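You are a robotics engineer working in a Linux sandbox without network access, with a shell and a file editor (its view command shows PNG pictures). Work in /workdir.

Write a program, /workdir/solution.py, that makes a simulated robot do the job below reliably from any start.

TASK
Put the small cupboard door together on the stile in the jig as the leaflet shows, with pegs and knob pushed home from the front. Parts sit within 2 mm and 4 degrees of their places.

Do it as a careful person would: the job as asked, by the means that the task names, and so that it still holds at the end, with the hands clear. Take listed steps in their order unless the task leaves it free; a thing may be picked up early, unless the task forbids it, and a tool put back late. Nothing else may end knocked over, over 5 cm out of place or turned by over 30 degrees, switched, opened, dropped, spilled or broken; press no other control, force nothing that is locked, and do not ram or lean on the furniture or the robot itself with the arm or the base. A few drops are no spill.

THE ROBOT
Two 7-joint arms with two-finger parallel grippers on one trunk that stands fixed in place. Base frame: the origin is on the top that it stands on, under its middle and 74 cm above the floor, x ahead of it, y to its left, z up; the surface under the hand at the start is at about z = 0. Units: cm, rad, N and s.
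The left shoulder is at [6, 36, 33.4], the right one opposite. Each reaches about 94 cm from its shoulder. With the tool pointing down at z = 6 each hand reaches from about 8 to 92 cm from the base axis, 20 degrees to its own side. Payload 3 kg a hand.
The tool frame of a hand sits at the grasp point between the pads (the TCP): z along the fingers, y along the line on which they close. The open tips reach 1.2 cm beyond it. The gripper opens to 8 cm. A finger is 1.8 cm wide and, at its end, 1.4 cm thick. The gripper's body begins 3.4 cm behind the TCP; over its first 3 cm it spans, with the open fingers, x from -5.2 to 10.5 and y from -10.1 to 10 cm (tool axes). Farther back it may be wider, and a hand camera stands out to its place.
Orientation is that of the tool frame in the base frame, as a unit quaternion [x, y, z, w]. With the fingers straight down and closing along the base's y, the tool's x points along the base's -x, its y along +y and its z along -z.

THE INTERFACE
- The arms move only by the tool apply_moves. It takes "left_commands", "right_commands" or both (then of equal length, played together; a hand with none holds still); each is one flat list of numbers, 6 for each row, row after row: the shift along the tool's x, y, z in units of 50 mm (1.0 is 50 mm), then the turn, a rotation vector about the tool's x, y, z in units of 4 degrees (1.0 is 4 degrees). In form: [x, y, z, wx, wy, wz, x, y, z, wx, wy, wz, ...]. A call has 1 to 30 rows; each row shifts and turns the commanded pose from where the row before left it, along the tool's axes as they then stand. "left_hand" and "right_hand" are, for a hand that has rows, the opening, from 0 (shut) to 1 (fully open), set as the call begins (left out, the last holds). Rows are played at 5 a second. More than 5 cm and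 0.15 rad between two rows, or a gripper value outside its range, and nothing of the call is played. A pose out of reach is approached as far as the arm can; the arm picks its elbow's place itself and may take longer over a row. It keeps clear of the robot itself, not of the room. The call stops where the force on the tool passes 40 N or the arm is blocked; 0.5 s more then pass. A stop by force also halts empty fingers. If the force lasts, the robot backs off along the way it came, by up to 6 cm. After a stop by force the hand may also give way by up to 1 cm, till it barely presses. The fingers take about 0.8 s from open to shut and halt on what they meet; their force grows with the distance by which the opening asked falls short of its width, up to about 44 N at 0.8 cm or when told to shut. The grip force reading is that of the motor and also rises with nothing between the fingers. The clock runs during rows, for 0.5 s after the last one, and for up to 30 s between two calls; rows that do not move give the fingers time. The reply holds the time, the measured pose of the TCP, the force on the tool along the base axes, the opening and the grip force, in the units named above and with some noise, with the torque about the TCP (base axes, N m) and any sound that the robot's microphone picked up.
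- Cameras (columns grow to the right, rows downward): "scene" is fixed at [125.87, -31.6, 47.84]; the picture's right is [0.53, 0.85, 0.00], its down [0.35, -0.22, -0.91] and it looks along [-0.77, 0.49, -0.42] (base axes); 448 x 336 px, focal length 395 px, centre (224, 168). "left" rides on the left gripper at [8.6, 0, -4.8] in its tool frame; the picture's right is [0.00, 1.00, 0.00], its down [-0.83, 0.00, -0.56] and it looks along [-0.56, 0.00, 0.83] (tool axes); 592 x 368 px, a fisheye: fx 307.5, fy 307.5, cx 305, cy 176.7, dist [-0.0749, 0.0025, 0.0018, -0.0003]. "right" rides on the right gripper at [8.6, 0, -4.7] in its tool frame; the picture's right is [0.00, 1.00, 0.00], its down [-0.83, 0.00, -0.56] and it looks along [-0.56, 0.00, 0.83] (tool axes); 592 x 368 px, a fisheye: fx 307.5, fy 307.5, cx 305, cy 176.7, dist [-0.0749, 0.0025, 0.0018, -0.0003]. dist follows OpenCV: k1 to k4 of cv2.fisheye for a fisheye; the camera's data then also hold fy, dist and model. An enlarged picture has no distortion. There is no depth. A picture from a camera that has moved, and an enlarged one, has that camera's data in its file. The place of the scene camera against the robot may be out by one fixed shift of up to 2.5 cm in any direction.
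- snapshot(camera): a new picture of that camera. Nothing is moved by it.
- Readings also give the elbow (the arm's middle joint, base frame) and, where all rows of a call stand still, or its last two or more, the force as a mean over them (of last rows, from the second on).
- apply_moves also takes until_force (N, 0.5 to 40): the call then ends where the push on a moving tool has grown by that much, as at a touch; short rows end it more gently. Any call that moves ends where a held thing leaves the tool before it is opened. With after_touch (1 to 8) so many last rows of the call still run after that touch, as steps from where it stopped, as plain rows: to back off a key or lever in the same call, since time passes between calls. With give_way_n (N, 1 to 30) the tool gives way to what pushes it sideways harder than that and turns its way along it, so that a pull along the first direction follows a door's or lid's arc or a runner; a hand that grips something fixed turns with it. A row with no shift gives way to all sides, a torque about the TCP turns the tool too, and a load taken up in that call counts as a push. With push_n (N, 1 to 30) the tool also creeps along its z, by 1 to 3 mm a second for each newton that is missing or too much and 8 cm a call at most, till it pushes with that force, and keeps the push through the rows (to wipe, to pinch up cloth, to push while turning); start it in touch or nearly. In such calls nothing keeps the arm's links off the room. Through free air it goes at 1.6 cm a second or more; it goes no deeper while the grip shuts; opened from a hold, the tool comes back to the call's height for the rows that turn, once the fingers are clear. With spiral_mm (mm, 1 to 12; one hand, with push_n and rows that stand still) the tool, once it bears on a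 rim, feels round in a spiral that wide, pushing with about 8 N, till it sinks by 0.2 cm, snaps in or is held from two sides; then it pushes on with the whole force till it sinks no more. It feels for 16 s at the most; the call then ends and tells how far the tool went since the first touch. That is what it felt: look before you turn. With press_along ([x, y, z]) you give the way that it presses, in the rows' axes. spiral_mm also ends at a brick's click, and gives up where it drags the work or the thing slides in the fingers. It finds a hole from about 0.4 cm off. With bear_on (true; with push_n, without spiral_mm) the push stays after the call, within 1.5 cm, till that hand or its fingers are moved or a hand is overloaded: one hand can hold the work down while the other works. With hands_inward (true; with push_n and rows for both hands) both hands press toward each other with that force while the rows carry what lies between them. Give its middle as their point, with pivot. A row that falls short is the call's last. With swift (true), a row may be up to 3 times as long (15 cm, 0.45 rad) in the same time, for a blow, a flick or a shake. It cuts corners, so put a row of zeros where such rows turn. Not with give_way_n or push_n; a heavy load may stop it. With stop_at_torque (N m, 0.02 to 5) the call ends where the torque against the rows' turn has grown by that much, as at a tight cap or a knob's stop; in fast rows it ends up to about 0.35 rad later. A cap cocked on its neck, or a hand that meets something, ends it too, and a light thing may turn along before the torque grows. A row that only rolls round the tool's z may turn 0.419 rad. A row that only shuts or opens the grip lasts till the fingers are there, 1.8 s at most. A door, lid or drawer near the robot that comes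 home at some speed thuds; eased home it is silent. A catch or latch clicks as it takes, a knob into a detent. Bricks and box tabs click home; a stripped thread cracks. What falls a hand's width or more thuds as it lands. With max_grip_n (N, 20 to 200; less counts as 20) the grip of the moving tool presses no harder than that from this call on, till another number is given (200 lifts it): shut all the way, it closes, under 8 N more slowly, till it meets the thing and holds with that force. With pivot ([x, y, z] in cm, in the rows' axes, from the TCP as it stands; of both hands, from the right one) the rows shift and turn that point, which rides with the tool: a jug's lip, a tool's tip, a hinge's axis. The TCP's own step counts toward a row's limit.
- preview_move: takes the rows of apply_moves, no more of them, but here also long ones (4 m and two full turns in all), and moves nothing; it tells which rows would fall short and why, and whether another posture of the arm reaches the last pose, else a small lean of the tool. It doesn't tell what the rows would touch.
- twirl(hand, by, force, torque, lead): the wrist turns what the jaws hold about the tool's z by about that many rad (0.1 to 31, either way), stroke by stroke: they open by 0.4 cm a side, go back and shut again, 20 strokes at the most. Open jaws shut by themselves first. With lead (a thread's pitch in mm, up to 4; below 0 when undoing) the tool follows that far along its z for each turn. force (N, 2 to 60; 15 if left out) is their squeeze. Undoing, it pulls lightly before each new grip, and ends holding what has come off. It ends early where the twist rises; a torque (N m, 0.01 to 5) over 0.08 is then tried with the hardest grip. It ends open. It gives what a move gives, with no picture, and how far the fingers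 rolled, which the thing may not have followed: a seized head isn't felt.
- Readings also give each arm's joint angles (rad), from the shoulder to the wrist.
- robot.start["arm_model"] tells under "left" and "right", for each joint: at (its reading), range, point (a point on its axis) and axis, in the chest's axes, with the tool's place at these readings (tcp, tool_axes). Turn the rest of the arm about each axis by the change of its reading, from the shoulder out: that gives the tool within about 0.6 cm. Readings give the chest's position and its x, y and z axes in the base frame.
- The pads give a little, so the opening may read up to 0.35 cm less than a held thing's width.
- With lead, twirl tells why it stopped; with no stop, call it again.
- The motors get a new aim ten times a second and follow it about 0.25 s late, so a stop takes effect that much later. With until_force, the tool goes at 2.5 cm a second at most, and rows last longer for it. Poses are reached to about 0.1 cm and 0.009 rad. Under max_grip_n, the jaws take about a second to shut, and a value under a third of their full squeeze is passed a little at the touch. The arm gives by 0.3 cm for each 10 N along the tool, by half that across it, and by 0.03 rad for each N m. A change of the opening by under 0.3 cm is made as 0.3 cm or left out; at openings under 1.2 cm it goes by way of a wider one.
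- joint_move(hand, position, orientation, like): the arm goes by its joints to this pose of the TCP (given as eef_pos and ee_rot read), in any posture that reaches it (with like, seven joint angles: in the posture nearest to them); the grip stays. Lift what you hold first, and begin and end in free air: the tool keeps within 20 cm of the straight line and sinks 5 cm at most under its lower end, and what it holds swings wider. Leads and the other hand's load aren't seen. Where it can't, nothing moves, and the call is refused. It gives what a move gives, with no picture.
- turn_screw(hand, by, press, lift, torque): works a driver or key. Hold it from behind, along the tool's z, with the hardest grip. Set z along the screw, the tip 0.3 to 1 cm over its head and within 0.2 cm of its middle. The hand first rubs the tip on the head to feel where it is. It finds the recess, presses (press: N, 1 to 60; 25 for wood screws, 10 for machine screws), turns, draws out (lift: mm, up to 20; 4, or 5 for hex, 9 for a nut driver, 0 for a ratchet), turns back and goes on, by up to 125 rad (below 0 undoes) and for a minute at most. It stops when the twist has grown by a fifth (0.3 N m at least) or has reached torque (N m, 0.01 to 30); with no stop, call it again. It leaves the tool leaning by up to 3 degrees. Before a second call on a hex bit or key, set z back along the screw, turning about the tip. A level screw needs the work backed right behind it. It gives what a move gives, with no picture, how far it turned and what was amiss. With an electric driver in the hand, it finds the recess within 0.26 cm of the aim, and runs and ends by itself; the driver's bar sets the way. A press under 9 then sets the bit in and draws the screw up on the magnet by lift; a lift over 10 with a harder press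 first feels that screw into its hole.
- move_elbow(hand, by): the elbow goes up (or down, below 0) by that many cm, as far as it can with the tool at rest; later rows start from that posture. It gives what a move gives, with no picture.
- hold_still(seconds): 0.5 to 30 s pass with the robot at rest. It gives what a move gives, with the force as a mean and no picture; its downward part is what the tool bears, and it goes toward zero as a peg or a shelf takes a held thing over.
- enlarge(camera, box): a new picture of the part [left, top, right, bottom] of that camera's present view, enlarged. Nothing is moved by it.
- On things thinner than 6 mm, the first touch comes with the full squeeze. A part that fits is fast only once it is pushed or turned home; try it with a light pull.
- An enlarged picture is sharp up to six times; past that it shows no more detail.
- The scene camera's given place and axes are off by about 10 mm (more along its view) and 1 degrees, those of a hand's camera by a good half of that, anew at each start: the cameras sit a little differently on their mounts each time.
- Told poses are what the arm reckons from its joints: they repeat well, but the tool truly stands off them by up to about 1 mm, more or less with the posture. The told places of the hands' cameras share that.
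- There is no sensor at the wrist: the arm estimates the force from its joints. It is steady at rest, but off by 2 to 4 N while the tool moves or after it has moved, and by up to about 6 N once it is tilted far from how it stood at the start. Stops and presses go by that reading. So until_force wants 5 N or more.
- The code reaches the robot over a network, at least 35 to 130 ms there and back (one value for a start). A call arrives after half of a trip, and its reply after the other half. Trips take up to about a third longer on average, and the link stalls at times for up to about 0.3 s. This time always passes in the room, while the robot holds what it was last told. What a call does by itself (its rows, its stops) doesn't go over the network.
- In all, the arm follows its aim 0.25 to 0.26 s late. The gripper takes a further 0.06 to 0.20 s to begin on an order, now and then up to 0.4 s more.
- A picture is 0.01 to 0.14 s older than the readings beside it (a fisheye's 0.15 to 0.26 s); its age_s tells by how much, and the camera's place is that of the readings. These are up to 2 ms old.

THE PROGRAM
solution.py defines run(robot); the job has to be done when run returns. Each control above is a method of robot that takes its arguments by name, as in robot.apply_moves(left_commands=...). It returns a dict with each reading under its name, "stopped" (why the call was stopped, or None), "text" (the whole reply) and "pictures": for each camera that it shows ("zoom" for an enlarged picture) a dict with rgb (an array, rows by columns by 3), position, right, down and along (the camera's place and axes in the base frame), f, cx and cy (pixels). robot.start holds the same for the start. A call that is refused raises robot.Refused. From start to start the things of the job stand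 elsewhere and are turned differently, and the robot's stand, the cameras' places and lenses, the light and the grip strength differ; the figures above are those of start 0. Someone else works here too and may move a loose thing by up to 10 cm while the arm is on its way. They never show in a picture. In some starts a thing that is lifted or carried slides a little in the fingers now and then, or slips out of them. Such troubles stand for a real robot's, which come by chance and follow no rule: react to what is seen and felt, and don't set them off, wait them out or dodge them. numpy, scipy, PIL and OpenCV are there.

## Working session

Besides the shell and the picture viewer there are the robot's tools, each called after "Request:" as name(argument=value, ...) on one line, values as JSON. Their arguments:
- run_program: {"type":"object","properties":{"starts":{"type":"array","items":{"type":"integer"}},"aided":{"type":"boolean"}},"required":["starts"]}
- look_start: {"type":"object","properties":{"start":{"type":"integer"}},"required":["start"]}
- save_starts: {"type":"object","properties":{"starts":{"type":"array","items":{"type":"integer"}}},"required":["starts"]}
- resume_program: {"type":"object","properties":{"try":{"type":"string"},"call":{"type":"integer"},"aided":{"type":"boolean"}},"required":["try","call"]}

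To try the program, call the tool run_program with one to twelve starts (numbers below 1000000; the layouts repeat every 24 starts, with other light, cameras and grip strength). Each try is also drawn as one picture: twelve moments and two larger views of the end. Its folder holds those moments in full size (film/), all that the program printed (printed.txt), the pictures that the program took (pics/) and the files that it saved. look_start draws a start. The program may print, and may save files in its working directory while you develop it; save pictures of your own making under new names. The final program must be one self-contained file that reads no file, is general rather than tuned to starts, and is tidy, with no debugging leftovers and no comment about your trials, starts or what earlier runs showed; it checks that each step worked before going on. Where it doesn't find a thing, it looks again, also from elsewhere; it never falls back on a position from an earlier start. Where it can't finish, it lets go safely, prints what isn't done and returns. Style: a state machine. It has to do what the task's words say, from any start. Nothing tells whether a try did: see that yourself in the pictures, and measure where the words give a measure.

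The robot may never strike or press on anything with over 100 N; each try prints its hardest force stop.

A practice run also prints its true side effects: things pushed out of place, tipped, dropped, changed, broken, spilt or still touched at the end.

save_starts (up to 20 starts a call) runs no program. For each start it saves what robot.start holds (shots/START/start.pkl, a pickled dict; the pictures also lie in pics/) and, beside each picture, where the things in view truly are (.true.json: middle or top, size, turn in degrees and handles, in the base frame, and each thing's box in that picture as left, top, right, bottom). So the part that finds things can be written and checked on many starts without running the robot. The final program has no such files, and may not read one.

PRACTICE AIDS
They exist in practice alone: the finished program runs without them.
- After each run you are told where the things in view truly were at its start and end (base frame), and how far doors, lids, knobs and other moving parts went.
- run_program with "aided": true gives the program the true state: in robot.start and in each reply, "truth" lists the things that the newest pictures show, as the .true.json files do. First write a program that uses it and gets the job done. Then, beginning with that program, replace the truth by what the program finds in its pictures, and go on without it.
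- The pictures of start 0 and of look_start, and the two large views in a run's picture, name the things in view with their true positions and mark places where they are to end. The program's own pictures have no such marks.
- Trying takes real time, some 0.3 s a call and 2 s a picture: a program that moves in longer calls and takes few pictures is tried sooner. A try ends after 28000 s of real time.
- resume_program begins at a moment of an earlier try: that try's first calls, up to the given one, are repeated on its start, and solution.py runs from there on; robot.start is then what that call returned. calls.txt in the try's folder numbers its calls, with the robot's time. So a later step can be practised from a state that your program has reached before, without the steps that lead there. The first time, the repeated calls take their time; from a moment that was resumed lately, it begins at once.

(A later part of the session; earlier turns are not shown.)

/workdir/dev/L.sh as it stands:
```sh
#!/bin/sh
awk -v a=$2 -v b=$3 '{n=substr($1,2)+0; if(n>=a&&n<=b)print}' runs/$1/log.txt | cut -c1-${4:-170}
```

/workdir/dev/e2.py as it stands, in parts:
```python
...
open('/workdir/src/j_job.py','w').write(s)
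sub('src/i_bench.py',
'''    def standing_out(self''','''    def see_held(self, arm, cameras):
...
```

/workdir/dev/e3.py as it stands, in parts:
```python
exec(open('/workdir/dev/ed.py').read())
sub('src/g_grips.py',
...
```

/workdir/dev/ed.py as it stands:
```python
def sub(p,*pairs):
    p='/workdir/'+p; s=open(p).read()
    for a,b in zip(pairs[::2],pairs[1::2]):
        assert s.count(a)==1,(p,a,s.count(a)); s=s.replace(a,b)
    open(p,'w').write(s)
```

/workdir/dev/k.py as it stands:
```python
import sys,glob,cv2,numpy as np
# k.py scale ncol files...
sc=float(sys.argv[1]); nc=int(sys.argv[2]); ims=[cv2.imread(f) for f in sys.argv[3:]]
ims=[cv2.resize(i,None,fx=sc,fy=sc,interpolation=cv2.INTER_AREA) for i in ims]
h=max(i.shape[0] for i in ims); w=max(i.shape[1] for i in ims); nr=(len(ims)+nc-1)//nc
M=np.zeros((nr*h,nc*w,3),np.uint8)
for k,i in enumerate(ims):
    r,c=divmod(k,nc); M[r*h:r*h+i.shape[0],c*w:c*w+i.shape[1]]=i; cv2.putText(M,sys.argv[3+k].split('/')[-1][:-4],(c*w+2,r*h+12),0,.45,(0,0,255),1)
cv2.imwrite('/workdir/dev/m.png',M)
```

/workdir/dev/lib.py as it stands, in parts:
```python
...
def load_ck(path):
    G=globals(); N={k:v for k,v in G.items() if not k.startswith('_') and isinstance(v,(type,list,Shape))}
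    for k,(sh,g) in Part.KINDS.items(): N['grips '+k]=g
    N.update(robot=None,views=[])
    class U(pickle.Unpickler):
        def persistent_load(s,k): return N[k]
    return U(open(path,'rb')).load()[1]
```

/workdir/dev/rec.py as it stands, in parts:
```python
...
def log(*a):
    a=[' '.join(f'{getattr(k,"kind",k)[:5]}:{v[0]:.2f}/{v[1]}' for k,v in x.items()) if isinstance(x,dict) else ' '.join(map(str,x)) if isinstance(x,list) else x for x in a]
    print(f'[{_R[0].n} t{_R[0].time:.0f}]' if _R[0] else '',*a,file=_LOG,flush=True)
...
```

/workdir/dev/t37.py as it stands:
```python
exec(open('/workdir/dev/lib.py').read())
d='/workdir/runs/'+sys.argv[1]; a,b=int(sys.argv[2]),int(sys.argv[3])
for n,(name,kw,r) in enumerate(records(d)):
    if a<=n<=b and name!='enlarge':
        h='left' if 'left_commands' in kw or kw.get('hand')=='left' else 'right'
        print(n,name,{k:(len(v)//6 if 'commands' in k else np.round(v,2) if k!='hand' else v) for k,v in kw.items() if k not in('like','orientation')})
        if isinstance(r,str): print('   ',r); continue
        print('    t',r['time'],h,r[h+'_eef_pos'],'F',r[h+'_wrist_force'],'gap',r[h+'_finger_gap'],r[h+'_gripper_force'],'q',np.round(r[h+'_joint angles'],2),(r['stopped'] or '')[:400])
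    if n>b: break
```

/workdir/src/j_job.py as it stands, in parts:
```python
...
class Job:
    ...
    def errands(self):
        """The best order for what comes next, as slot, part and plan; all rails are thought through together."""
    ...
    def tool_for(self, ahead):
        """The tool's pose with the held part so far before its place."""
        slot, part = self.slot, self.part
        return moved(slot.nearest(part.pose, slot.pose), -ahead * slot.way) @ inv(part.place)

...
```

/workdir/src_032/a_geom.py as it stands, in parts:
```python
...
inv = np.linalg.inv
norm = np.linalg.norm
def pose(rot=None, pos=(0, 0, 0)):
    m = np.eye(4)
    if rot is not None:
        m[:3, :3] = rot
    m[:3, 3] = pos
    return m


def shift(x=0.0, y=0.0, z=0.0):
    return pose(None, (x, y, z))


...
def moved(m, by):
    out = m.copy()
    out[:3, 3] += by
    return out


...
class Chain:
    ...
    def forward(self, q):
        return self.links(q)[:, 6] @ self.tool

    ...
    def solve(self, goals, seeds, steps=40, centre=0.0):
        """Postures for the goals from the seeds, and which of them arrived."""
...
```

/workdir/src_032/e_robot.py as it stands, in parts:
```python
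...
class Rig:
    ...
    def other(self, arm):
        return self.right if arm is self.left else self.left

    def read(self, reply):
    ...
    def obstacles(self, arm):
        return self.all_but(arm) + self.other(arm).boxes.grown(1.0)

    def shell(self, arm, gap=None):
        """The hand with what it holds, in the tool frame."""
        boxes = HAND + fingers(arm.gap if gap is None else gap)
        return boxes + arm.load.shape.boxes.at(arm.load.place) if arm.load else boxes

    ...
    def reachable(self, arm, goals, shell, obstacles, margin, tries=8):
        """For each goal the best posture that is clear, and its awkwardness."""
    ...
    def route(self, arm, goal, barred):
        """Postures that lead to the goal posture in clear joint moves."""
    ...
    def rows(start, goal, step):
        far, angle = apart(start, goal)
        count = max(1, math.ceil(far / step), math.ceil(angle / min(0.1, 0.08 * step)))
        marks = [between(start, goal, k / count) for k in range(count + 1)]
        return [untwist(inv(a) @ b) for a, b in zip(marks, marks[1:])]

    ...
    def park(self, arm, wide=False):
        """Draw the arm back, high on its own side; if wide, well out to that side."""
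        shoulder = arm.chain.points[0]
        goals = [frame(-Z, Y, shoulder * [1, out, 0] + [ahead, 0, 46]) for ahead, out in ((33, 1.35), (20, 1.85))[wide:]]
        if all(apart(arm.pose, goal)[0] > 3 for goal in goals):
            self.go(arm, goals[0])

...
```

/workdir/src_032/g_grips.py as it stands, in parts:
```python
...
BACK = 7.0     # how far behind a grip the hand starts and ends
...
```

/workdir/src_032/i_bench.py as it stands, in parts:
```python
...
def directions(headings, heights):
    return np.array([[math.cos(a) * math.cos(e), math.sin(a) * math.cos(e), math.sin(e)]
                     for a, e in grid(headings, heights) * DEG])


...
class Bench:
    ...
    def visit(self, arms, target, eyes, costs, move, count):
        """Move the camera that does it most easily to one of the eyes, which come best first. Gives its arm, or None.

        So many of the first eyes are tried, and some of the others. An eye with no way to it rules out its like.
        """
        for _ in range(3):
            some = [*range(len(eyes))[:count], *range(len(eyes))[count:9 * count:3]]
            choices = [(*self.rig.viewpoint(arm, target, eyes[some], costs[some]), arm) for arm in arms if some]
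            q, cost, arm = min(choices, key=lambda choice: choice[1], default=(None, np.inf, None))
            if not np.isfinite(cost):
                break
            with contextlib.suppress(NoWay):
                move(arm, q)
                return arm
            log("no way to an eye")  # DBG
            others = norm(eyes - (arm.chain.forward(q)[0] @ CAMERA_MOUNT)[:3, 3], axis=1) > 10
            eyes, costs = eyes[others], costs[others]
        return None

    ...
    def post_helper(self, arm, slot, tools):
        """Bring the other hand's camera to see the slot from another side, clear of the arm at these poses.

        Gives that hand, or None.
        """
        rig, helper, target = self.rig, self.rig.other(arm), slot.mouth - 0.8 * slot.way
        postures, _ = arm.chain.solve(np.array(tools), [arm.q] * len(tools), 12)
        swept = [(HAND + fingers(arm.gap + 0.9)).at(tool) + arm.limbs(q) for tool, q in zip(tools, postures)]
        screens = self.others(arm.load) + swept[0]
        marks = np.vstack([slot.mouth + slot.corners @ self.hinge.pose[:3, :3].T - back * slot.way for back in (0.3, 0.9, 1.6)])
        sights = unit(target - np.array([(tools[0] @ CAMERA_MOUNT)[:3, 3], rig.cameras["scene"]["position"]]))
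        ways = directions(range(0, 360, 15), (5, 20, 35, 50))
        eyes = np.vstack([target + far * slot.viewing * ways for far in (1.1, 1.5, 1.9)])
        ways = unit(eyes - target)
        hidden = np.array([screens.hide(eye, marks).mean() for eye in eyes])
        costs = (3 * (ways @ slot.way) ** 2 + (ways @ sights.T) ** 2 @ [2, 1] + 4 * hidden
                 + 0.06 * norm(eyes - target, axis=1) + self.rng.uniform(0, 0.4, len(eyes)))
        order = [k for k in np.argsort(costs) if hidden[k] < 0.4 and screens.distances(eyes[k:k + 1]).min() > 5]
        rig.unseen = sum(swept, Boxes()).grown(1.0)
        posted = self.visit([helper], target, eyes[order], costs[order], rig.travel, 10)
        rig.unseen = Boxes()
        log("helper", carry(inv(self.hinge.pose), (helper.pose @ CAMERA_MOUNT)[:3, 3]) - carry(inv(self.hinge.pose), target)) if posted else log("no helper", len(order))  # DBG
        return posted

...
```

```bash
cd /workdir; grep -H "!!!\|stopped\|sound\|no way\|missing\|found [a-qs-z]" runs/033_*/log.txt | sed 's/runs.033_start//; s/.log.txt//' | cut -c1-150
```

```text
56:[123 t202]    [apply_moves stopped] stopped in row 6 (right hand): the held thing left the tool; the commanded pose is no
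56:[123 t202] !!! trouble in TAKE the rail did not come up
56:[138 t229]    [refused] joint_move it found no way there; nothing moved
56:[140 t232]    [refused] joint_move it found no way there; nothing moved
56:[141 t232]    [refused] joint_move it found no way there; nothing moved
56:[143 t237]    [refused] joint_move it found no way there; nothing moved
56:[481 t705]    [refused] joint_move it found no way there; nothing moved
56:[483 t706]    [refused] joint_move it found no way there; nothing moved
56:[484 t706]    [refused] joint_move it found no way there; nothing moved
56:[486 t708]    [refused] joint_move it found no way there; nothing moved
56:[487 t708]    [refused] joint_move it found no way there; nothing moved
56:[489 t713]    [refused] joint_move it found no way there; nothing moved
57:[421 t677] !!! trouble in INSERT the door is not where it was
59:[70 t167] !!! trouble in SLIDE the fingertips did not meet the rail's top
59:[128 t277]    [apply_moves stopped] stopped in row 4 (right hand): the force on the tool passed its limit at 40 N (the re
59:[142 t302]    [apply_moves stopped] stopped in row 3 (right hand): the force on the tool passed its limit at 40 N (the re
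59:[282 t493]    [refused] joint_move it found no way there; nothing moved
59:[284 t495]    [refused] joint_move it found no way there; nothing moved
59:[286 t496]    [refused] joint_move it found no way there; nothing moved
59:[329 t563]    [refused] joint_move it found no way there; nothing moved
59:[331 t564]    [refused] joint_move it found no way there; nothing moved
59:[333 t566]    [refused] joint_move it found no way there; nothing moved
60:[70 t148]    [joint_move stopped] stopped (left hand): the held thing left the tool; the commanded pose is now the meas
60:[70 t148]    [sound]  thud
60:[70 t148] !!! trouble in INSERT the left arm was stopped on its way: stopped (left hand): the held thing left the tool; the commanded pose is now t
60:[282 t478]    [joint_move stopped] stopped (right hand): the held thing left the tool; the commanded pose is now the mea
60:[282 t478]    [sound]  thud
60:[282 t478] !!! trouble in INSERT the right arm was stopped on its way: stopped (right hand): the held thing left the tool; the commanded pose is no
60:[315 t535] found panel [12.548 13.301  2.17   1.562 -0.09  -0.065]
63:[412 t652] !!! trouble in INSERT the peg does not go in
63:[479 t737] !!! trouble in VERIFY the peg is not in its place
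63:[506 t781] found peg [10.034  1.829  2.762  0.896 -1.565 -1.605]
63:[602 t920] !!! trouble in CHOOSE no hand can get at the peg
63:[606 t928] !!! trouble in CHOOSE no hand can get at the peg
63:[608 t930] !!! trouble in CHOOSE no hand can get at the peg
63:[610 t933] !!! trouble in CHOOSE no hand can get at the peg
63:[612 t935] !!! trouble in CHOOSE no hand can get at the peg
63:[614 t937] !!! trouble in CHOOSE no hand can get at the peg
63:[616 t940] !!! trouble in CHOOSE no hand can get at the peg
63:[618 t942] !!! trouble in CHOOSE no hand can get at the peg
66:[139 t252]    [refused] joint_move it found no way there; nothing moved
66:[140 t252]    [refused] joint_move it found no way there; nothing moved
66:[141 t252]    [refused] joint_move it found no way there; nothing moved
66:[142 t252]    [refused] joint_move it found no way there; nothing moved
66:[143 t252]    [refused] joint_move it found no way there; nothing moved
66:[144 t252]    [refused] joint_move it found no way there; nothing moved
67:[73 t144] no way to an eye
67:[157 t277] no way to an eye
67:[375 t595] !!! trouble in INSERT the peg does not go in
70:[68 t139]    [apply_moves stopped] stopped in row 18 (left hand): the force on the tool passed its limit at 40 N (the re
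71:[106 t187]    [refused] joint_move it found no way there; nothing moved
72:[307 t509] !!! trouble in INSERT the panel does not go in
```

```bash
cd /workdir && dev/L.sh 033_start63 440 620 | grep -v "align" | cut -c1-160 | head -120
```

```text
[442 t690] track 0.8 0.76 [ 0.001 -0.001  0.001]
[447 t696] out peg 0.193 0.19 0.27 0.26 0.26 0.06 0.22 0.2 0.18
[447 t696] --- PRESS
[448 t696] track 0.81 0.76 [-0.01  -0.003  0.001]
[456 t712] poked left [0.01  2.523 0.042] [ 0.841 -5.791 -1.339]
[459 t715] track 0.79 0.76 [-0.004 -0.006  0.001]
[463 t718] out peg 0.271 0.25 0.38 0.27 0.19 0.26 0.25 0.33 0.27
[463 t718] --- PRESS
[464 t718] track 0.8 0.76 [-0.001 -0.014  0.001]
[472 t731] poked left [-0.005  2.757 -0.014] [  0.28  -10.318  -3.418]
[475 t734] track 0.8 0.76 [-0.    -0.016  0.001]
[479 t737] out peg 0.278 0.25 0.37 0.26 0.16 0.12 0.23 0.31 0.26
[479 t737] !!! trouble in VERIFY the peg is not in its place
[479 t737] --- RECOVER
[483 t743] track 0.8 0.76 [-0.006 -0.024  0.   ]
[483 t743] --- SEARCH
[506 t781] find peg 0.87
[506 t781] found peg [10.034  1.829  2.762  0.896 -1.565 -1.605]
[507 t781] track 0.8 0.76 [-0.006 -0.024  0.   ]
[507 t781] ===== peg left 2.2 True x [ 0.001 -0.765 -0.644] z [ 0.001  0.644 -0.765] at [9.997 2.241 6.531]
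[512 t792] seek peg 0.88 [-0.044  0.026 -0.007 -0.024 -0.017  0.048]
[515 t797] shut 1.19 1.3 [-1.5  0.2  1.6] 20.6
[519 t804] no helper 39
[521 t804] seek peg 0.81 1.0 [ 0.035 -0.032 -0.133  0.001 -0.013  0.003]
[521 t804] measure peg 1.0 door 0.96 hand [ 0.005 -0.031 -0.123  0.001 -0.006  0.003] 0
[524 t808] measure peg 0.99 door 0.92 hand [ 0.008 -0.018 -0.121  0.003 -0.005  0.005] 2
[526 t812] pushed 10 left 0.844 [-1.557 -0.13  -0.099] [-0.036  0.    -0.049]
[528 t812] seek peg 0.9 [-0.012 -0.03  -0.027 -0.001  0.024 -0.002]
[528 t812] measure peg 0.88 door 0.84 hand [-0.044 -0.05  -0.135 -0.     0.028  0.   ] 0
[528 t812] entered 0.94 0.05 0.035
[529 t814] pushed 10 left 0.503 [-0.423 -0.146  1.1  ] [-0.059  0.     0.005]
[531 t817] --- PRESS
[532 t817] track 0.78 0.76 [-0.002 -0.006  0.001]
[540 t830] poked left [-0.165  2.389  0.212] [  1.174 -15.488   0.025]
[543 t834] track 0.8 0.76 [0.037 0.168 0.006]
[548 t840] out peg 0.035 0.86 0.69 0.37 0.37 0.25 0.23 0.33 0.32
[549 t840] track 0.79 0.76 [-0.024 -0.019 -0.   ]
[549 t840] ===== peg right 1.7 True x [ 0.    -1.    -0.002] z [ 0.001  0.002 -1.   ] at [-10.016   2.773  18.671]
[557 t856] seek peg 0.81 0.8 0.8 0.79 [-0.002  0.074  0.007 -0.004  0.006  0.055]
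[560 t862] shut 1.19 1.3 [0.6 0.3 0.6] 20.9
[567 t875] helper [18.696 -5.073  1.688]
[570 t875] seek peg 0.7 0.7 0.65 0.77 [ 0.084 -0.007 -0.116 -0.002 -0.    -0.004]
[570 t875] measure peg 0.77 door 0.93 hand [ 0.056  0.001 -0.118 -0.002  0.005 -0.001] 0
[574 t880] seek peg 0.68 0.68 0.71 0.68 [ 0.054 -0.003 -0.111  0.018  0.009 -0.   ]
[574 t880] measure peg 0.74 door 0.93 hand [ 0.125  0.    -0.246  0.016  0.015 -0.001] 3
[576 t884] pushed 7 left 0.889 [-0.92  -0.358 -0.292] [0.03  0.    0.029]
[579 t884] seek peg 0.81 0.79 0.78 0.84 [-0.173  0.     0.1   -0.018  0.094  0.006]
[579 t884] measure peg 0.82 door 0.95 hand [-0.07  -0.004 -0.164 -0.002  0.115  0.003] 0
[579 t884] entered 0.76 0.15 0.105
[580 t888] pushed 7 left 0.145 [-1.131  0.142 -0.6  ] [-0.015 -0.     0.025]
[582 t891] --- PRESS
[583 t891] track 0.81 0.76 [-0.001  0.006 -0.   ]
[594 t914] pinched right 3.16 3.2 [-1.136 -0.987 -0.394]
[597 t916] track 0.8 0.76 [-0.008 -0.04  -0.002]
[601 t920] out peg 0.018 0.9 0.85 0.49 0.43 0.31 0.26 0.28 0.24
[602 t920] track 0.82 0.76 [-0.006 -0.034 -0.001]
[602 t920] !!! trouble in CHOOSE no hand can get at the peg
[602 t920] --- RECOVER
[606 t928] track 0.78 0.76 [-0.015 -0.042 -0.001]
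[606 t928] !!! trouble in CHOOSE no hand can get at the peg
[606 t928] --- RECOVER
[608 t930] track 0.78 0.76 [-0.013 -0.041 -0.001]
[608 t930] !!! trouble in CHOOSE no hand can get at the peg
[608 t930] --- RECOVER
[610 t933] track 0.81 0.76 [-0.015 -0.045 -0.001]
[610 t933] !!! trouble in CHOOSE no hand can get at the peg
[610 t933] --- RECOVER
[612 t935] track 0.78 0.76 [-0.012 -0.043 -0.001]
[612 t935] !!! trouble in CHOOSE no hand can get at the peg
[612 t935] --- RECOVER
[614 t937] track 0.78 0.76 [-0.015 -0.044 -0.001]
[614 t937] !!! trouble in CHOOSE no hand can get at the peg
[614 t937] --- RECOVER
[616 t940] track 0.78 0.76 [-0.014 -0.042 -0.001]
[616 t940] !!! trouble in CHOOSE no hand can get at the peg
[616 t940] --- RECOVER
[618 t942] track 0.77 0.76 [-0.013 -0.043 -0.001]
[618 t942] !!! trouble in CHOOSE no hand can get at the peg
[618 t942] --- GIVE_UP
[618 t942] --- FINISH
```

```bash
cd /workdir && dev/L.sh 033_start63 385 442 | cut -c1-170; ls runs/033_start63/k | grep "^04[0-4].*jpg" | tr '\n' ' '
```

```text
[385 t616] track 0.88 0.76 [0.01  0.037 0.001]
[389 t622]   align 0.88 0.77>0.77 [ 0.077  0.099 -0.054] 
[389 t622] out peg 0.011 0.92 0.7 0.38 0.31 0.22 0.21 0.23 0.11
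[390 t622] track 0.79 0.76 [-0.008 -0.021 -0.   ]
[390 t622] ===== peg left 2.1 True x [ 0.001 -0.765 -0.644] z [ 0.001  0.644 -0.765] at [9.997 2.241 6.531]
[396 t634]   align 0.82 0.75>0.75 [ 0.008  0.018 -0.063] 
[396 t634] seek peg 0.86 [-0.072  0.01  -0.014 -0.033 -0.025  0.048]
[399 t640] shut 1.19 1.3 [ 0.3 -1.4  1. ] 20.6
[403 t646] no helper 39
[405 t646]   align 0.93 0.92>0.92 [ 0.062 -0.025 -0.061] 
[405 t646] seek peg 0.87 [-0.384 -0.006  0.267  0.    -0.1   -0.   ]
[405 t646] measure peg 0.83 door 0.93 hand [-0.532 -0.02   0.355  0.001 -0.106  0.   ] 0
[408 t649] seek peg 0.88 [ 0.098  0.011  0.001 -0.001 -0.004 -0.   ]
[408 t649] measure peg 0.84 door 0.91 hand [-0.438 -0.009  0.357 -0.001 -0.113  0.001] 2
[410 t652] pushed 10 left 0.991 [ 0.616 -4.882 -0.038] [ 0.039 -0.     0.035]
[412 t652]   align 0.89 0.79>0.89 [-0.088 -0.212 -0.021] 
[412 t652] seek peg 0.93 [ 0.772  0.006 -0.433 -0.     0.006  0.   ]
[412 t652] measure peg 0.87 door 0.85 hand [ 0.613 -0.014 -0.213 -0.001 -0.116  0.001] 0
[412 t652] entered 2.09 0.15 0.013
[412 t652] !!! trouble in INSERT the peg does not go in
[412 t652] --- RECOVER
[415 t658] track 0.79 0.76 [0.003 0.005 0.001]
[416 t659] no helper 41
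[418 t659]   align 0.91 0.89>0.89 [ 0.051 -0.029 -0.058] 
[418 t659] seek peg 0.67 0.91 [ 0.09  -0.001  0.172 -0.019 -0.015  0.002]
[418 t659] measure peg 0.93 door 0.91 hand [-0.339 -0.007  0.513 -0.019 -0.129  0.004] 0
[421 t662] seek peg 0.86 [ 0.016 -0.047 -0.033  0.002 -0.     0.002]
[421 t662] measure peg 0.86 door 0.93 hand [-0.316 -0.056  0.474 -0.018 -0.128  0.006] 2
[423 t666] pushed 10 left 1.01 [ 1.663 -6.233  0.155] [ 0.052  0.    -0.038]
[425 t666]   align 0.84 0.91>0.91 [ 0.055  0.001 -0.062] 
[425 t666] seek peg 0.9 [ 0.102  0.022 -0.046 -0.001  0.001 -0.   ]
[425 t666] measure peg 0.84 door 0.87 hand [-0.2   -0.035  0.418 -0.019 -0.127  0.005] 0
[425 t666] entered 1.26 0.02 0.009
[426 t669] pushed 10 left 1.076 [-0.071 -0.921  0.497] [ 0.044 -0.     0.085]
[427 t671] pushed 20 left 0.927 [  1.123 -12.596   2.658] [-0.007 -0.     0.185]
[430 t674] --- PRESS
[431 t674] track 0.79 0.76 [-0.01  -0.005  0.001]
[436 t678]   align 0.87 0.82>0.84 [ 0.047 -0.078 -0.051] 
[439 t687] poked left [-0.039  2.418 -0.04 ] [-1.34   1.207  0.197]
[442 t690] track 0.8 0.76 [ 0.001 -0.001  0.001]
0405_measure.jpg 0408_measure.jpg 0412_measure.jpg 0418_measure.jpg 0421_measure.jpg 0425_measure.jpg 0447_verify.jpg 
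```

```bash
cd /workdir && K=runs/033_start63/k; python3 dev/k.py 0.75 2 $K/0405_measure.jpg $K/0408_measure.jpg $K/0412_measure.jpg $K/0421_measure.jpg $K/0425_measure.jpg $K/0447_verify.jpg; cat > dev/tr.py <<'EOF'
import pickle,sys
# usage: tr.py run name from to : changes of the true pose of things with that name
d,name,a,b=sys.argv[1],sys.argv[2],int(sys.argv[3]),int(sys.argv[4])
import numpy as np
f=open(f'/workdir/runs/{d}/rec.pkl','rb'); n=-1; seen=set(); B=None
c,s=np.cos(np.radians(135)),np.sin(np.radians(135)); R=np.array([[c,s,0],[-s,c,0],[0,0,1]])
while n<b:
    try: nm,kw,r=pickle.load(f)
    except EOFError: break
    n+=1
    if not isinstance(r,str) and r.get('truth'):
        for t in r['truth']:
            if t['name']=='door board': B=np.array(t['centre'][:2]+[0])
        for t in r['truth']:
            if name in t['name']:
                k=(tuple(t['centre']),t['yaw'],t['tilt'])
                if k not in seen and n>=a: print(n,t['name'],np.round(R@(np.array(t['centre'])-B),2),t['yaw'],t['tilt'])
                seen.add(k)
EOF
python3 dev/tr.py 033_start63 peg 395 450
```

```text
399 walnut peg [ 27.58 -11.17   3.2 ] 139.0 90
400 walnut peg [ 27.51 -11.24   9.2 ] 139.0 90
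401 walnut peg [10.04 -1.41  6.4 ] 135.0 90
402 walnut peg [10.04 -1.41  6.4 ] 136.0 90
403 walnut peg [10.04 -0.71  8.9 ] 136.0 90
406 walnut peg [10.04  0.85  6.  ] 134.0 82
409 walnut peg [10.04  1.13  6.1 ] 134.0 81
410 walnut peg [10.04  2.4   6.1 ] 134.0 81
413 walnut peg [9.97 2.47 6.1 ] 134.0 81
414 walnut peg [10.11 -0.35  6.  ] 134.0 81
416 walnut peg [10.04 -1.27  8.6 ] 133.0 82
417 walnut peg [ 9.97 -1.2   8.6 ] 133.0 82
419 walnut peg [10.11  0.92  6.2 ] 133.0 80
422 walnut peg [10.04  1.13  6.2 ] 133.0 80
423 walnut peg [10.04  2.55  6.2 ] 133.0 80
425 walnut peg [9.97 2.47 6.2 ] 133.0 80
426 walnut peg [9.97 2.47 6.3 ] 132.0 77
427 walnut peg [10.04  2.55  6.3 ] 131.0 74
429 walnut peg [10.04  1.84  3.  ] 149.0 180
```

View /workdir/dev/m.png

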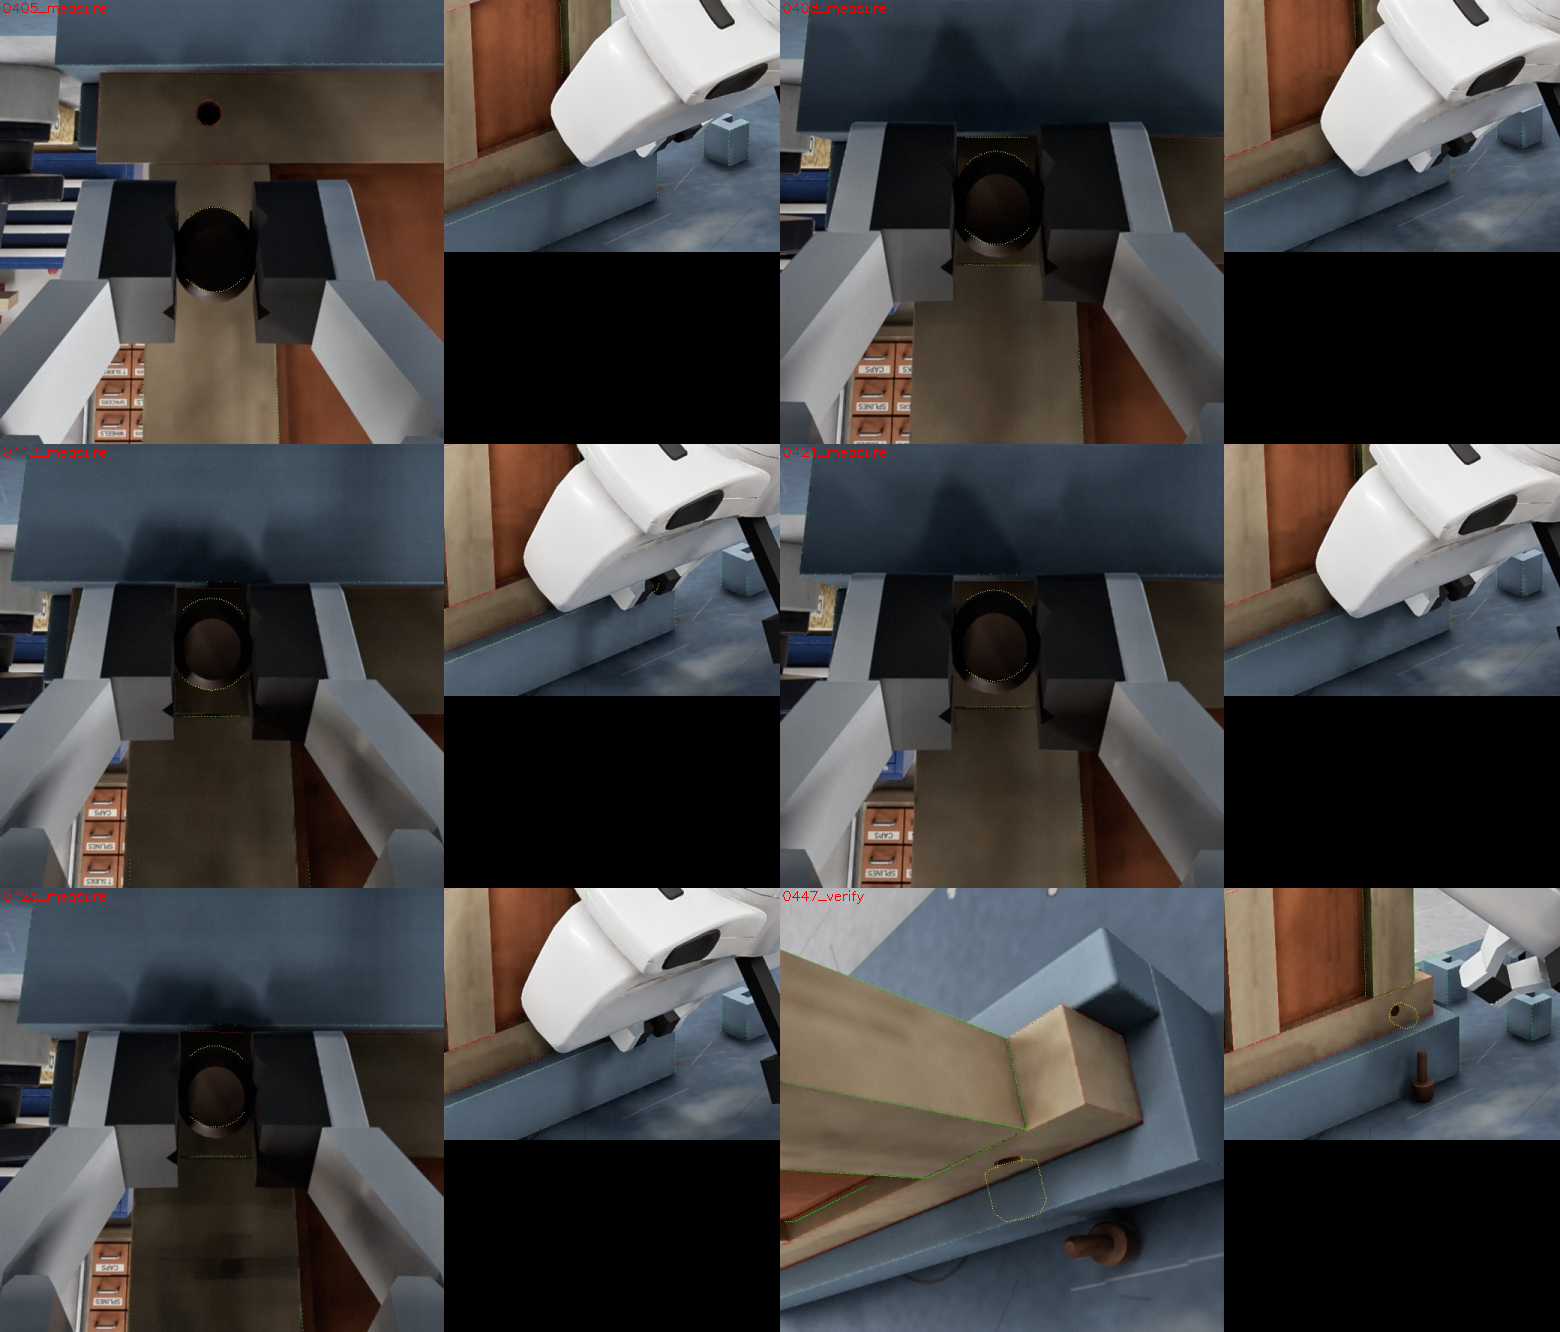

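```bash
cd /workdir && export OMP_NUM_THREADS=1; dev/L.sh 033_start59 58 160 | grep -v "align\|track" | cut -c1-170; python3 dev/t37.py 033_start59 126 128 | cut -c1-260;  python3 dev/t37.py 033_start59 140 142 | cut -c1-260; python3 dev/tr.py 033_start59 rail 60 160; dev/L.sh 033_start70 55 80 | grep -v "align\|track" | cut -c1-170;  python3 dev/t37.py 033_start70 66 68 | cut -c1-260; python3 dev/tr.py 033_start70 rail 60 80
```

```text
[59 t136] seek rail 0.87 [-0.004 -0.021  0.064  0.004  0.013  0.013]
[59 t136] groove 1 0.66 0.91 20
[59 t136] lead 1.0
[60 t136] --- SLIDE
[60 t136] ===== slide right [-2.102 11.111  2.436 -1.119 -1.341  1.339] [-20.102  15.111   2.449  -1.247  -1.149   1.148]
[68 t163] seek rail 0.94 [-0.006 -0.01  -0.004  0.006 -0.004  0.001]
[70 t167] !!! trouble in SLIDE the fingertips did not meet the rail's top
[70 t167] --- RECOVER
[77 t178] --- SLIDE
[77 t178] ===== slide right [-2.095 11.123  2.433 -1.125 -1.338  1.346] [-20.095  15.123   2.447  -1.252  -1.145   1.154]
[83 t197] seek rail 0.09 0.14 0.34 0.05 [ 1.008  0.077 -0.084 -0.005  0.009 -0.182]
[84 t197] --- SEARCH
[109 t236] find rail 0.9
[109 t236] found rail [-11.153  13.672   2.429   1.123   1.338   1.346]
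[110 t236] --- SORT
[113 t245] seek rail 0.95 [ 0.05  -0.02  -0.015 -0.001 -0.003  0.003]
[113 t245] groove -1 0.01 0.61 20
[118 t254] seek rail 0.95 [-0.005  0.052 -0.     0.014  0.     0.01 ]
[118 t254] groove 1 0.76 0.82 20
[118 t254] lead 2.0
[119 t254] --- SLIDE
[119 t254] ===== slide right [-11.162  13.618   2.413   1.102   1.348   1.349] [-21.162  15.618   2.42    1.232   1.158   1.157]
[124 t270] seek rail 0.92 [-0.057 -0.012  0.009 -0.006 -0.001 -0.013]
[127 t276] aim? right [-0.002 -0.    -0.25  -0.     0.     0.   ]
[127 t276] pressing [-0.4 -1.   3. ]
[128 t277]    [apply_moves stopped] stopped in row 4 (right hand): the force on the tool passed its limit at 40 N (the re
[128 t277] slid [ 0.7 -0.2 -0.8]
[132 t279] seek rail 0.49 0.92 [-0.263  0.595  0.001 -0.003  0.     0.016]
[133 t279] --- SLIDE
[133 t279] ===== slide right [-11.47   13.556   2.425   1.122   1.335   1.338] [-23.47   15.556   2.433   1.122   1.335   1.338]
[138 t295] seek rail 0.92 [ 0.    -0.002 -0.002  0.002 -0.002  0.   ]
[141 t300] aim? right [-0.006 -0.008 -0.25   0.    -0.     0.   ]
[141 t300] pressing [-3.1 -0.5  1.7]
[142 t302]    [apply_moves stopped] stopped in row 3 (right hand): the force on the tool passed its limit at 40 N (the re
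[142 t302] slid [-0.5 -0.6 -0.9]
[146 t304] seek rail 0.89 [-0.156  0.241 -0.003  0.002 -0.002  0.001]
[147 t304] --- SLIDE
[147 t304] ===== slide right [-11.63   13.432   2.424   1.119   1.337   1.337] [-19.63   15.432   2.43    1.247   1.146   1.145]
[152 t321] seek rail 0.93 [ 0.006  0.001  0.003 -0.001  0.001 -0.   ]
[155 t326] aim? right [-0.014 -0.003 -0.25  -0.    -0.     0.   ]
[155 t326] pressing [-1.1 -0.6  2.7]
[156 t328] slid [-0.2 -0.4  2.5]
[160 t331] seek rail 0.9 [-0.045  0.151 -0.004  0.001  0.001  0.017]
126 apply_moves {'until_force': np.int64(5), 'right_commands': 8}
    t 274.8 right [52.37, 4.05, 4.62] F [1.1, 0.3, -1.1] gap 3.54 0.0 q [ 0.81  0.64 -0.09  1.96  0.11  0.54 -0.33] stopped in row 7 (right hand): the force on the tool changed by as much as was asked; the commanded pose now lies on the row's line, as far alon
127 apply_moves {'right_commands': 2}
    t 275.8 right [52.37, 4.05, 4.62] F [-0.4, -1.0, 3.0] gap 3.54 0.0 q [ 0.81  0.64 -0.09  1.96  0.11  0.54 -0.33] 
128 apply_moves {'until_force': np.int64(16), 'right_commands': 21}
    t 277.0 right [52.95, 3.29, 4.6] F [0.7, -0.2, -0.8] gap 3.54 0.1 q [ 0.79  0.64 -0.1   1.96  0.12  0.54 -0.33] stopped in row 4 (right hand): the force on the tool passed its limit at 40 N (the readings are from after the stop); the commanded pose is now 
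140 apply_moves {'until_force': np.int64(5), 'right_commands': 8}
    t 299.6 right [52.66, 3.91, 4.61] F [-2.1, 0.6, -2.3] gap 3.54 0.1 q [ 0.71  0.64  0.    1.95 -0.    0.55 -0.25] stopped in row 7 (right hand): the force on the tool changed by as much as was asked; the commanded pose now lies on the row's line, as far alo
141 apply_moves {'right_commands': 2}
    t 300.5 right [52.67, 3.91, 4.61] F [-3.1, -0.5, 1.7] gap 3.57 0.3 q [ 0.7   0.64  0.    1.95 -0.    0.55 -0.25] 
142 apply_moves {'until_force': np.int64(16), 'right_commands': 25}
    t 301.6 right [53.01, 3.65, 4.6] F [-0.5, -0.6, -0.9] gap 3.54 0.0 q [ 0.7   0.64  0.    1.95 -0.    0.55 -0.25] stopped in row 3 (right hand): the force on the tool passed its limit at 40 N (the readings are from after the stop); the commanded pose is now
69 end rail [-11.17  13.72   2.4 ] -125.0 90
126 end rail [-11.17  13.58   2.4 ] -125.0 90
128 end rail [-11.53  13.65   2.4 ] -125.0 90
129 end rail [-11.46  13.58   2.4 ] -125.0 90
142 end rail [-11.67  13.51   2.4 ] -125.0 90
154 end rail [-11.6   13.44   2.4 ] -125.0 90
156 end rail [-12.8   13.65   2.4 ] -127.0 90
[56 t105] seek rail 0.96 [ 0.128  0.038 -0.137  0.017  0.009 -0.003]
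[56 t105] groove 1 0.67 0.89 20
[56 t105] lead 1.3192944369511421
[57 t105] --- SLIDE
[57 t105] ===== slide left [ -2.718 -15.476   2.445   1.188   1.242   1.247] [-14.718 -15.476   2.463   1.188   1.242   1.247]
[64 t130] seek rail 0.82 [ 0.04   0.05   0.006 -0.008  0.005  0.001]
[67 t135] aim? left [-0.002  0.015 -0.24   0.002  0.001 -0.   ]
[67 t135] pressing [-3.1  1.9  8. ]
[68 t139]    [apply_moves stopped] stopped in row 18 (left hand): the force on the tool passed its limit at 40 N (the re
[68 t139] slid [0.2 0.5 1.4]
[72 t142] seek rail 0.5 0.82 0.83 [-0.71   0.727 -0.013 -0.011  0.005  0.001]
[73 t142] --- SLIDE
[73 t142] ===== slide left [ -9.367 -15.636   2.461   1.2     1.238   1.258] [-11.367 -15.636   2.464   1.2     1.238   1.258]
[78 t158] seek rail 0.64 0.65 0.65 0.65 [ 0.012 -0.14  -0.045  0.015 -0.013 -0.013]
66 apply_moves {'until_force': np.int64(5), 'left_commands': 8}
    t 134.2 left [59.84, 9.39, 4.66] F [-0.1, 0.6, 1.3] gap 3.57 0.0 q [ 0.48  0.61 -0.02  2.    0.04  0.52 -1.87] stopped in row 7 (left hand): the force on the tool changed by as much as was asked; the commanded pose now lies on the row's line, as far along 
67 apply_moves {'left_commands': 2}
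    t 135.2 left [59.85, 9.38, 4.65] F [-3.1, 1.9, 8.0] gap 3.61 0.7 q [ 0.48  0.61 -0.03  2.    0.04  0.52 -1.87] 
68 apply_moves {'until_force': np.int64(16), 'left_commands': 25}
    t 139.2 left [65.31, 4.02, 4.64] F [0.2, 0.5, 1.4] gap 3.57 0.0 q [ 0.51  0.78 -0.02  1.68  0.02  0.68 -1.82] stopped in row 18 (left hand): the force on the tool passed its limit at 40 N (the readings are from after the stop); the commanded pose is now th
68 end rail [ -9.4  -15.63   2.4 ] -132.0 90
```

```bash
cd /workdir && export OMP_NUM_THREADS=1; cat > dev/t54.py <<'EOF'
import pickle,sys,re,glob,numpy as np
for d in sys.argv[1:]:
    L=open(d+'/log.txt').read()
    ns=[int(m) for m in re.findall(r'\[(\d+) t\d+\] slid',L)]
    if not ns: continue
    f=open(d+'/rec.pkl','rb'); n=-1; prev=None
    while n<max(ns):
        nm,kw,r=pickle.load(f); n+=1
        if n in ns:
            h='left' if 'left_commands' in kw else 'right'; rows=np.reshape(kw[h+'_commands'],(-1,6))
            print(d[5:],n,h,'plan',np.round(rows[:,:3].sum(0)*5,1),'turn',round(rows[:,3:].sum(0)[2]*4),'got',round(np.linalg.norm(np.subtract(r[h+'_eef_pos'],prev[h+'_eef_pos'])),1),'F0',prev[h+'_wrist_force'],'F1',r[h+'_wrist_force'],'rot',np.round(prev[h+'_ee_rot'],2),(r['stopped'] or '')[28:75])
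        if not isinstance(r,str) and 'left_eef_pos' in r: prev=r
EOF
python3 dev/t54.py runs/03[123]_* runs/022_*; dev/L.sh 033_start59 160 200 | grep -v "align\|track" | cut -c1-170
```

```text
031_start17 94 right plan [ 0.1 -0.6  0. ] turn 0 got 0.6 F0 [-2.2, 4.2, 7.2] F1 [-3.8, 3.2, 6.7] rot [-0.42  0.9  -0.05 -0.12] 
031_start20 70 left plan [-1.4  9.8  0.1] turn 15 got 9.9 F0 [-2.0, -0.5, 6.4] F1 [-2.4, 1.3, 7.8] rot [0.86 0.5  0.   0.  ] 
031_start20 84 left plan [-6.3 11.3  0. ] turn 15 got 13.0 F0 [-1.2, 1.0, 4.2] F1 [0.3, 3.4, 6.5] rot [ 0.87  0.49 -0.    0.  ] 
031_start21 60 left plan [ -1.3 -16.1   0. ] turn 0 got 16.1 F0 [0.6, 0.6, 5.0] F1 [2.2, -1.7, 7.0] rot [ 0.92  0.4  -0.    0.  ] 
031_start3 67 left plan [-0.4 12.1  0.1] turn 0 got 12.0 F0 [-1.7, 1.4, 7.5] F1 [-2.6, 1.8, 7.4] rot [0.92 0.4  0.   0.  ] 
031_start4 112 right plan [  5.6 -15.5   0.2] turn -1 got 16.3 F0 [-3.4, 0.2, 5.2] F1 [-3.2, 5.0, 4.9] rot [-0.45  0.89 -0.01  0.01] 
031_start7 67 right plan [ 3.3  5.3 -0.8] turn 0 got 6.1 F0 [-1.1, -1.2, 6.5] F1 [2.7, 3.7, 3.4] rot [ 0.93 -0.34 -0.12 -0.04] 
032_start3 99 left plan [ 1.5 11.8  0.2] turn 30 got 1.9 F0 [0.0, -0.1, 5.2] F1 [-0.2, -0.5, 1.1] rot [0.92 0.4  0.   0.  ] : the force on the tool passed its limit at 40 
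032_start3 113 left plan [-0.8 14.1  0. ] turn 0 got 14.2 F0 [-0.7, 0.9, 5.3] F1 [-1.6, 1.6, 7.0] rot [ 0.93  0.37 -0.    0.  ] 
032_start4 112 right plan [  5.7 -15.4  -0. ] turn 0 got 16.5 F0 [-2.7, -0.6, 4.5] F1 [-1.6, 2.5, 7.9] rot [-0.46  0.89  0.    0.  ] 
032_start53 64 left plan [ -4.9 -13.9  -1.2] turn -44 got 15.1 F0 [-1.8, 1.1, 3.1] F1 [2.7, -1.7, 4.1] rot [ 0.99  0.07  0.12 -0.01] 
032_start54 66 left plan [-1.2  2.7  0. ] turn 45 got 2.9 F0 [-1.6, -0.1, 5.5] F1 [3.1, 1.3, 6.8] rot [1.   0.01 0.   0.  ] 
033_start56 69 left plan [4.4 9.4 1.1] turn -15 got 10.4 F0 [-0.8, 0.9, 3.1] F1 [-3.1, 1.7, 4.8] rot [ 0.98  0.15  0.12 -0.02] 
033_start57 65 left plan [ 0.2 -1.4  0. ] turn -1 got 1.5 F0 [1.3, -2.9, 7.1] F1 [1.8, -2.0, 4.5] rot [ 0.88  0.48 -0.    0.  ] 
033_start59 128 right plan [ 2.6 -9.9  0. ] turn 14 got 1.0 F0 [-0.4, -1.0, 3.0] F1 [0.7, -0.2, -0.8] rot [-0.47  0.88  0.    0.  ] ): the force on the tool passed its limit at 40
033_start59 142 right plan [  4.  -11.5   0.1] turn 0 got 0.4 F0 [-3.1, -0.5, 1.7] F1 [-0.5, -0.6, -0.9] rot [-0.46  0.89  0.    0.  ] ): the force on the tool passed its limit at 40
033_start59 156 right plan [ 2.4 -7.9  0.1] turn 15 got 1.3 F0 [-1.1, -0.6, 2.7] F1 [-0.2, -0.4, 2.5] rot [-0.46  0.89  0.    0.  ] ): the force on the tool changed by as much as 
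033_start62 70 left plan [ 2.4 -9.7  0.2] turn 0 got 9.7 F0 [-1.2, 2.0, 3.0] F1 [2.7, -1.9, 9.0] rot [ 0.87  0.49 -0.    0.  ] 
033_start63 69 left plan [-0.3  4.4  0. ] turn 45 got 4.4 F0 [-0.4, 1.4, 5.8] F1 [-0.6, -2.5, 6.3] rot [-0.06  1.    0.   -0.  ] 
033_start63 83 left plan [ 0.4  3.5 -0. ] turn 45 got 3.6 F0 [-0.6, 0.6, 4.7] F1 [0.8, -3.6, 5.9] rot [-0.03  1.    0.   -0.  ] 
033_start63 97 left plan [ 0.3  4.3 -0. ] turn 45 got 4.5 F0 [-1.1, -0.8, 5.1] F1 [-0.2, -2.5, 5.8] rot [ 0.01  1.   -0.   -0.  ] 
033_start70 68 left plan [-0.6 12.   0. ] turn 0 got 7.7 F0 [-3.1, 1.9, 8.0] F1 [0.2, 0.5, 1.4] rot [ 0.91  0.41 -0.    0.  ] ): the force on the tool passed its limit at 40
033_start70 82 left plan [0. 2. 0.] turn 0 got 2.0 F0 [-1.0, 0.3, 4.9] F1 [-1.1, 3.2, 4.9] rot [ 0.91  0.41 -0.    0.  ] 
[160 t331] seek rail 0.9 [-0.045  0.151 -0.004  0.001  0.001  0.017]
[161 t331] ===== middle rail right 0.8 True x [ 0.     0.965 -0.262] z [ 0.001 -0.262 -0.965] at [-0.014  5.03  15.936]
[167 t343] seek rail 0.89 [-0.046  0.02  -0.054  0.004 -0.005 -0.004]
[170 t348] shut 3.18 3.2 [ 2.5 -0.7 -1.5] 23.8
[177 t361] helper [  9.369 -16.066   6.718]
[180 t361] seek rail 0.82 0.82 0.82 0.82 [-0.045 -0.002  0.106  0.008  0.008  0.022]
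[180 t361] measure rail 0.93 door 0.98 hand [-0.009  0.021  0.039  0.001  0.007  0.   ] 0
[184 t364] measure rail 0.89 door 0.92 hand [ 0.011  0.039 -0.1    0.001  0.009 -0.003] 3
[186 t369] pushed 10 left 0.038 [-2.185  1.91   5.702] [-0.038 -0.008  0.   ]
[189 t369] seek rail 0.88 [ 0.088 -0.006  0.106  0.002 -0.006  0.002]
[189 t369] measure rail 0.91 door 0.97 hand [ 0.064  0.026  0.058  0.002  0.005 -0.002] 0
[189 t369] entered 0.05 0.03 0.006
[199 t382] out middle rail -0.012 0.91 0.9 0.66 0.63 0.56 0.52 0.46 0.45
[200 t382] ===== end rail left 2.4 True x [ 0.001 -0.503 -0.864] z [ 0.001  0.864 -0.503] at [-10.014   4.33   15.926]
```

```bash
cd /workdir && export OMP_NUM_THREADS=1; python3 - <<'EOF'
exec(open('dev/ed.py').read())
sub('src/i_bench.py', """        ways = directions(range(0, 360, 15), (5, 20, 35, 50))
        eyes = np.vstack([target + far * slot.viewing * ways for far in (1.1, 1.5, 1.9)])
""", """        ways = directions(range(0, 360, 15), (5, 12, 22, 35, 50))
        eyes = np.vstack([target + far * ways for far in (*(slot.viewing * np.array([1.1, 1.5, 1.9])), 37, 44)])
""", "*range(len(eyes))[count:9 * count:3]]", "*range(len(eyes))[count::1 + len(eyes) // (4 * count)]]")
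EOF
cat > dev/t55.py <<'EOF'
exec(open('/workdir/dev/lib.py').read())
import re,os
for d in sys.argv[1:]:
    L=open(d+'/log.txt').read()
    for m in re.finditer(r'\[(\d+) t\d+\] no helper',L):
        upto=int(m[1]); ck=max(int(c[:4]) for c in os.listdir(d+'/ck') if int(c[:4])<upto)
        job=load_ck(f'{d}/ck/{ck:04d}.pkl'); rig,bench=job.rig,job.bench
        if any(a.load for a in rig.arms): continue
        job.slot,job.part,job.plan=job.errands()[0]
        arm=job.plan.arm; part=job.part; slot=job.slot
        part.base,part.place=arm,inv(job.plan.hold.tool); arm.load,arm.hold=part,job.plan.hold
        arm.pose=moved(job.tool_for(slot.depth+2),bench.hinge.pose[:3,:3]@slot.aside); arm.q=arm.chain.solve(arm.pose,job.plan.q_place)[0][0]; arm.gap=1.2
        h=rig.other(arm); rig.go=lambda a,g,margin=0.5: (setattr(a,'q',rig.reachable(a,g,rig.shell(a),rig.obstacles(a),0.5,24)[0][0]),setattr(a,'pose',g))
        h.pose=shift(0,0,0); rig.park(h,True)
        way_in=[job.tool_for(a) for a in np.linspace(slot.depth+0.6,0,4)]
        def travel(h,q): rig.route(h,q,[]); h.q=q; h.pose=h.chain.forward(q)[0]
        rig.travel=travel
        t=time.time(); print(d[5:],slot.name,arm.name,end=' '); bench.post_helper(arm,slot,way_in+[way_in[-1]@shift(z=-BACK)]); print('   ',round(time.time()-t,1))
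EOF
python3 dev/t55.py runs/033_* 2>&1 | tail -40
```

```text
033_start56 peg left helper [-36.198  -0.12    7.662]
    1.8
033_start56 peg right helper [34.835 -9.496 25.146]
    1.8
033_start57 end rail right helper [ 27.535 -15.803  12.718]
    1.8
033_start57 peg left helper [15.9   -0.181 18.901]
    3.5
033_start59 peg left helper [-23.748  -0.243  28.372]
    1.8
033_start59 peg left helper [-30.276  -0.158  21.269]
    2.0
033_start60 peg left helper [-35.99   -0.253  25.311]
    1.8
033_start62 peg left helper [-36.868   0.003   3.125]
    1.9
033_start63 peg left helper [-23.688  -0.245  28.422]
    2.0
033_start63 peg left helper [-23.703   0.029  28.41 ]
    1.8
033_start64 peg left helper [-30.341  -0.129  21.176]
    1.8
033_start66 peg left helper [12.57  -0.086 14.908]
    9.5
033_start67 peg left helper [-36.858  -0.034   3.244]
    1.7
033_start70 end rail right helper [-11.445 -42.298   3.988]
    3.0
033_start70 end rail right helper [ 25.569 -25.644   7.589]
    1.9
033_start70 peg left helper [15.892 -0.193 18.907]
    11.1
033_start71 peg left helper [-34.286  -0.165  13.907]
    1.8
033_start72 peg left helper [15.936 -0.206 18.87 ]
    2.3
```

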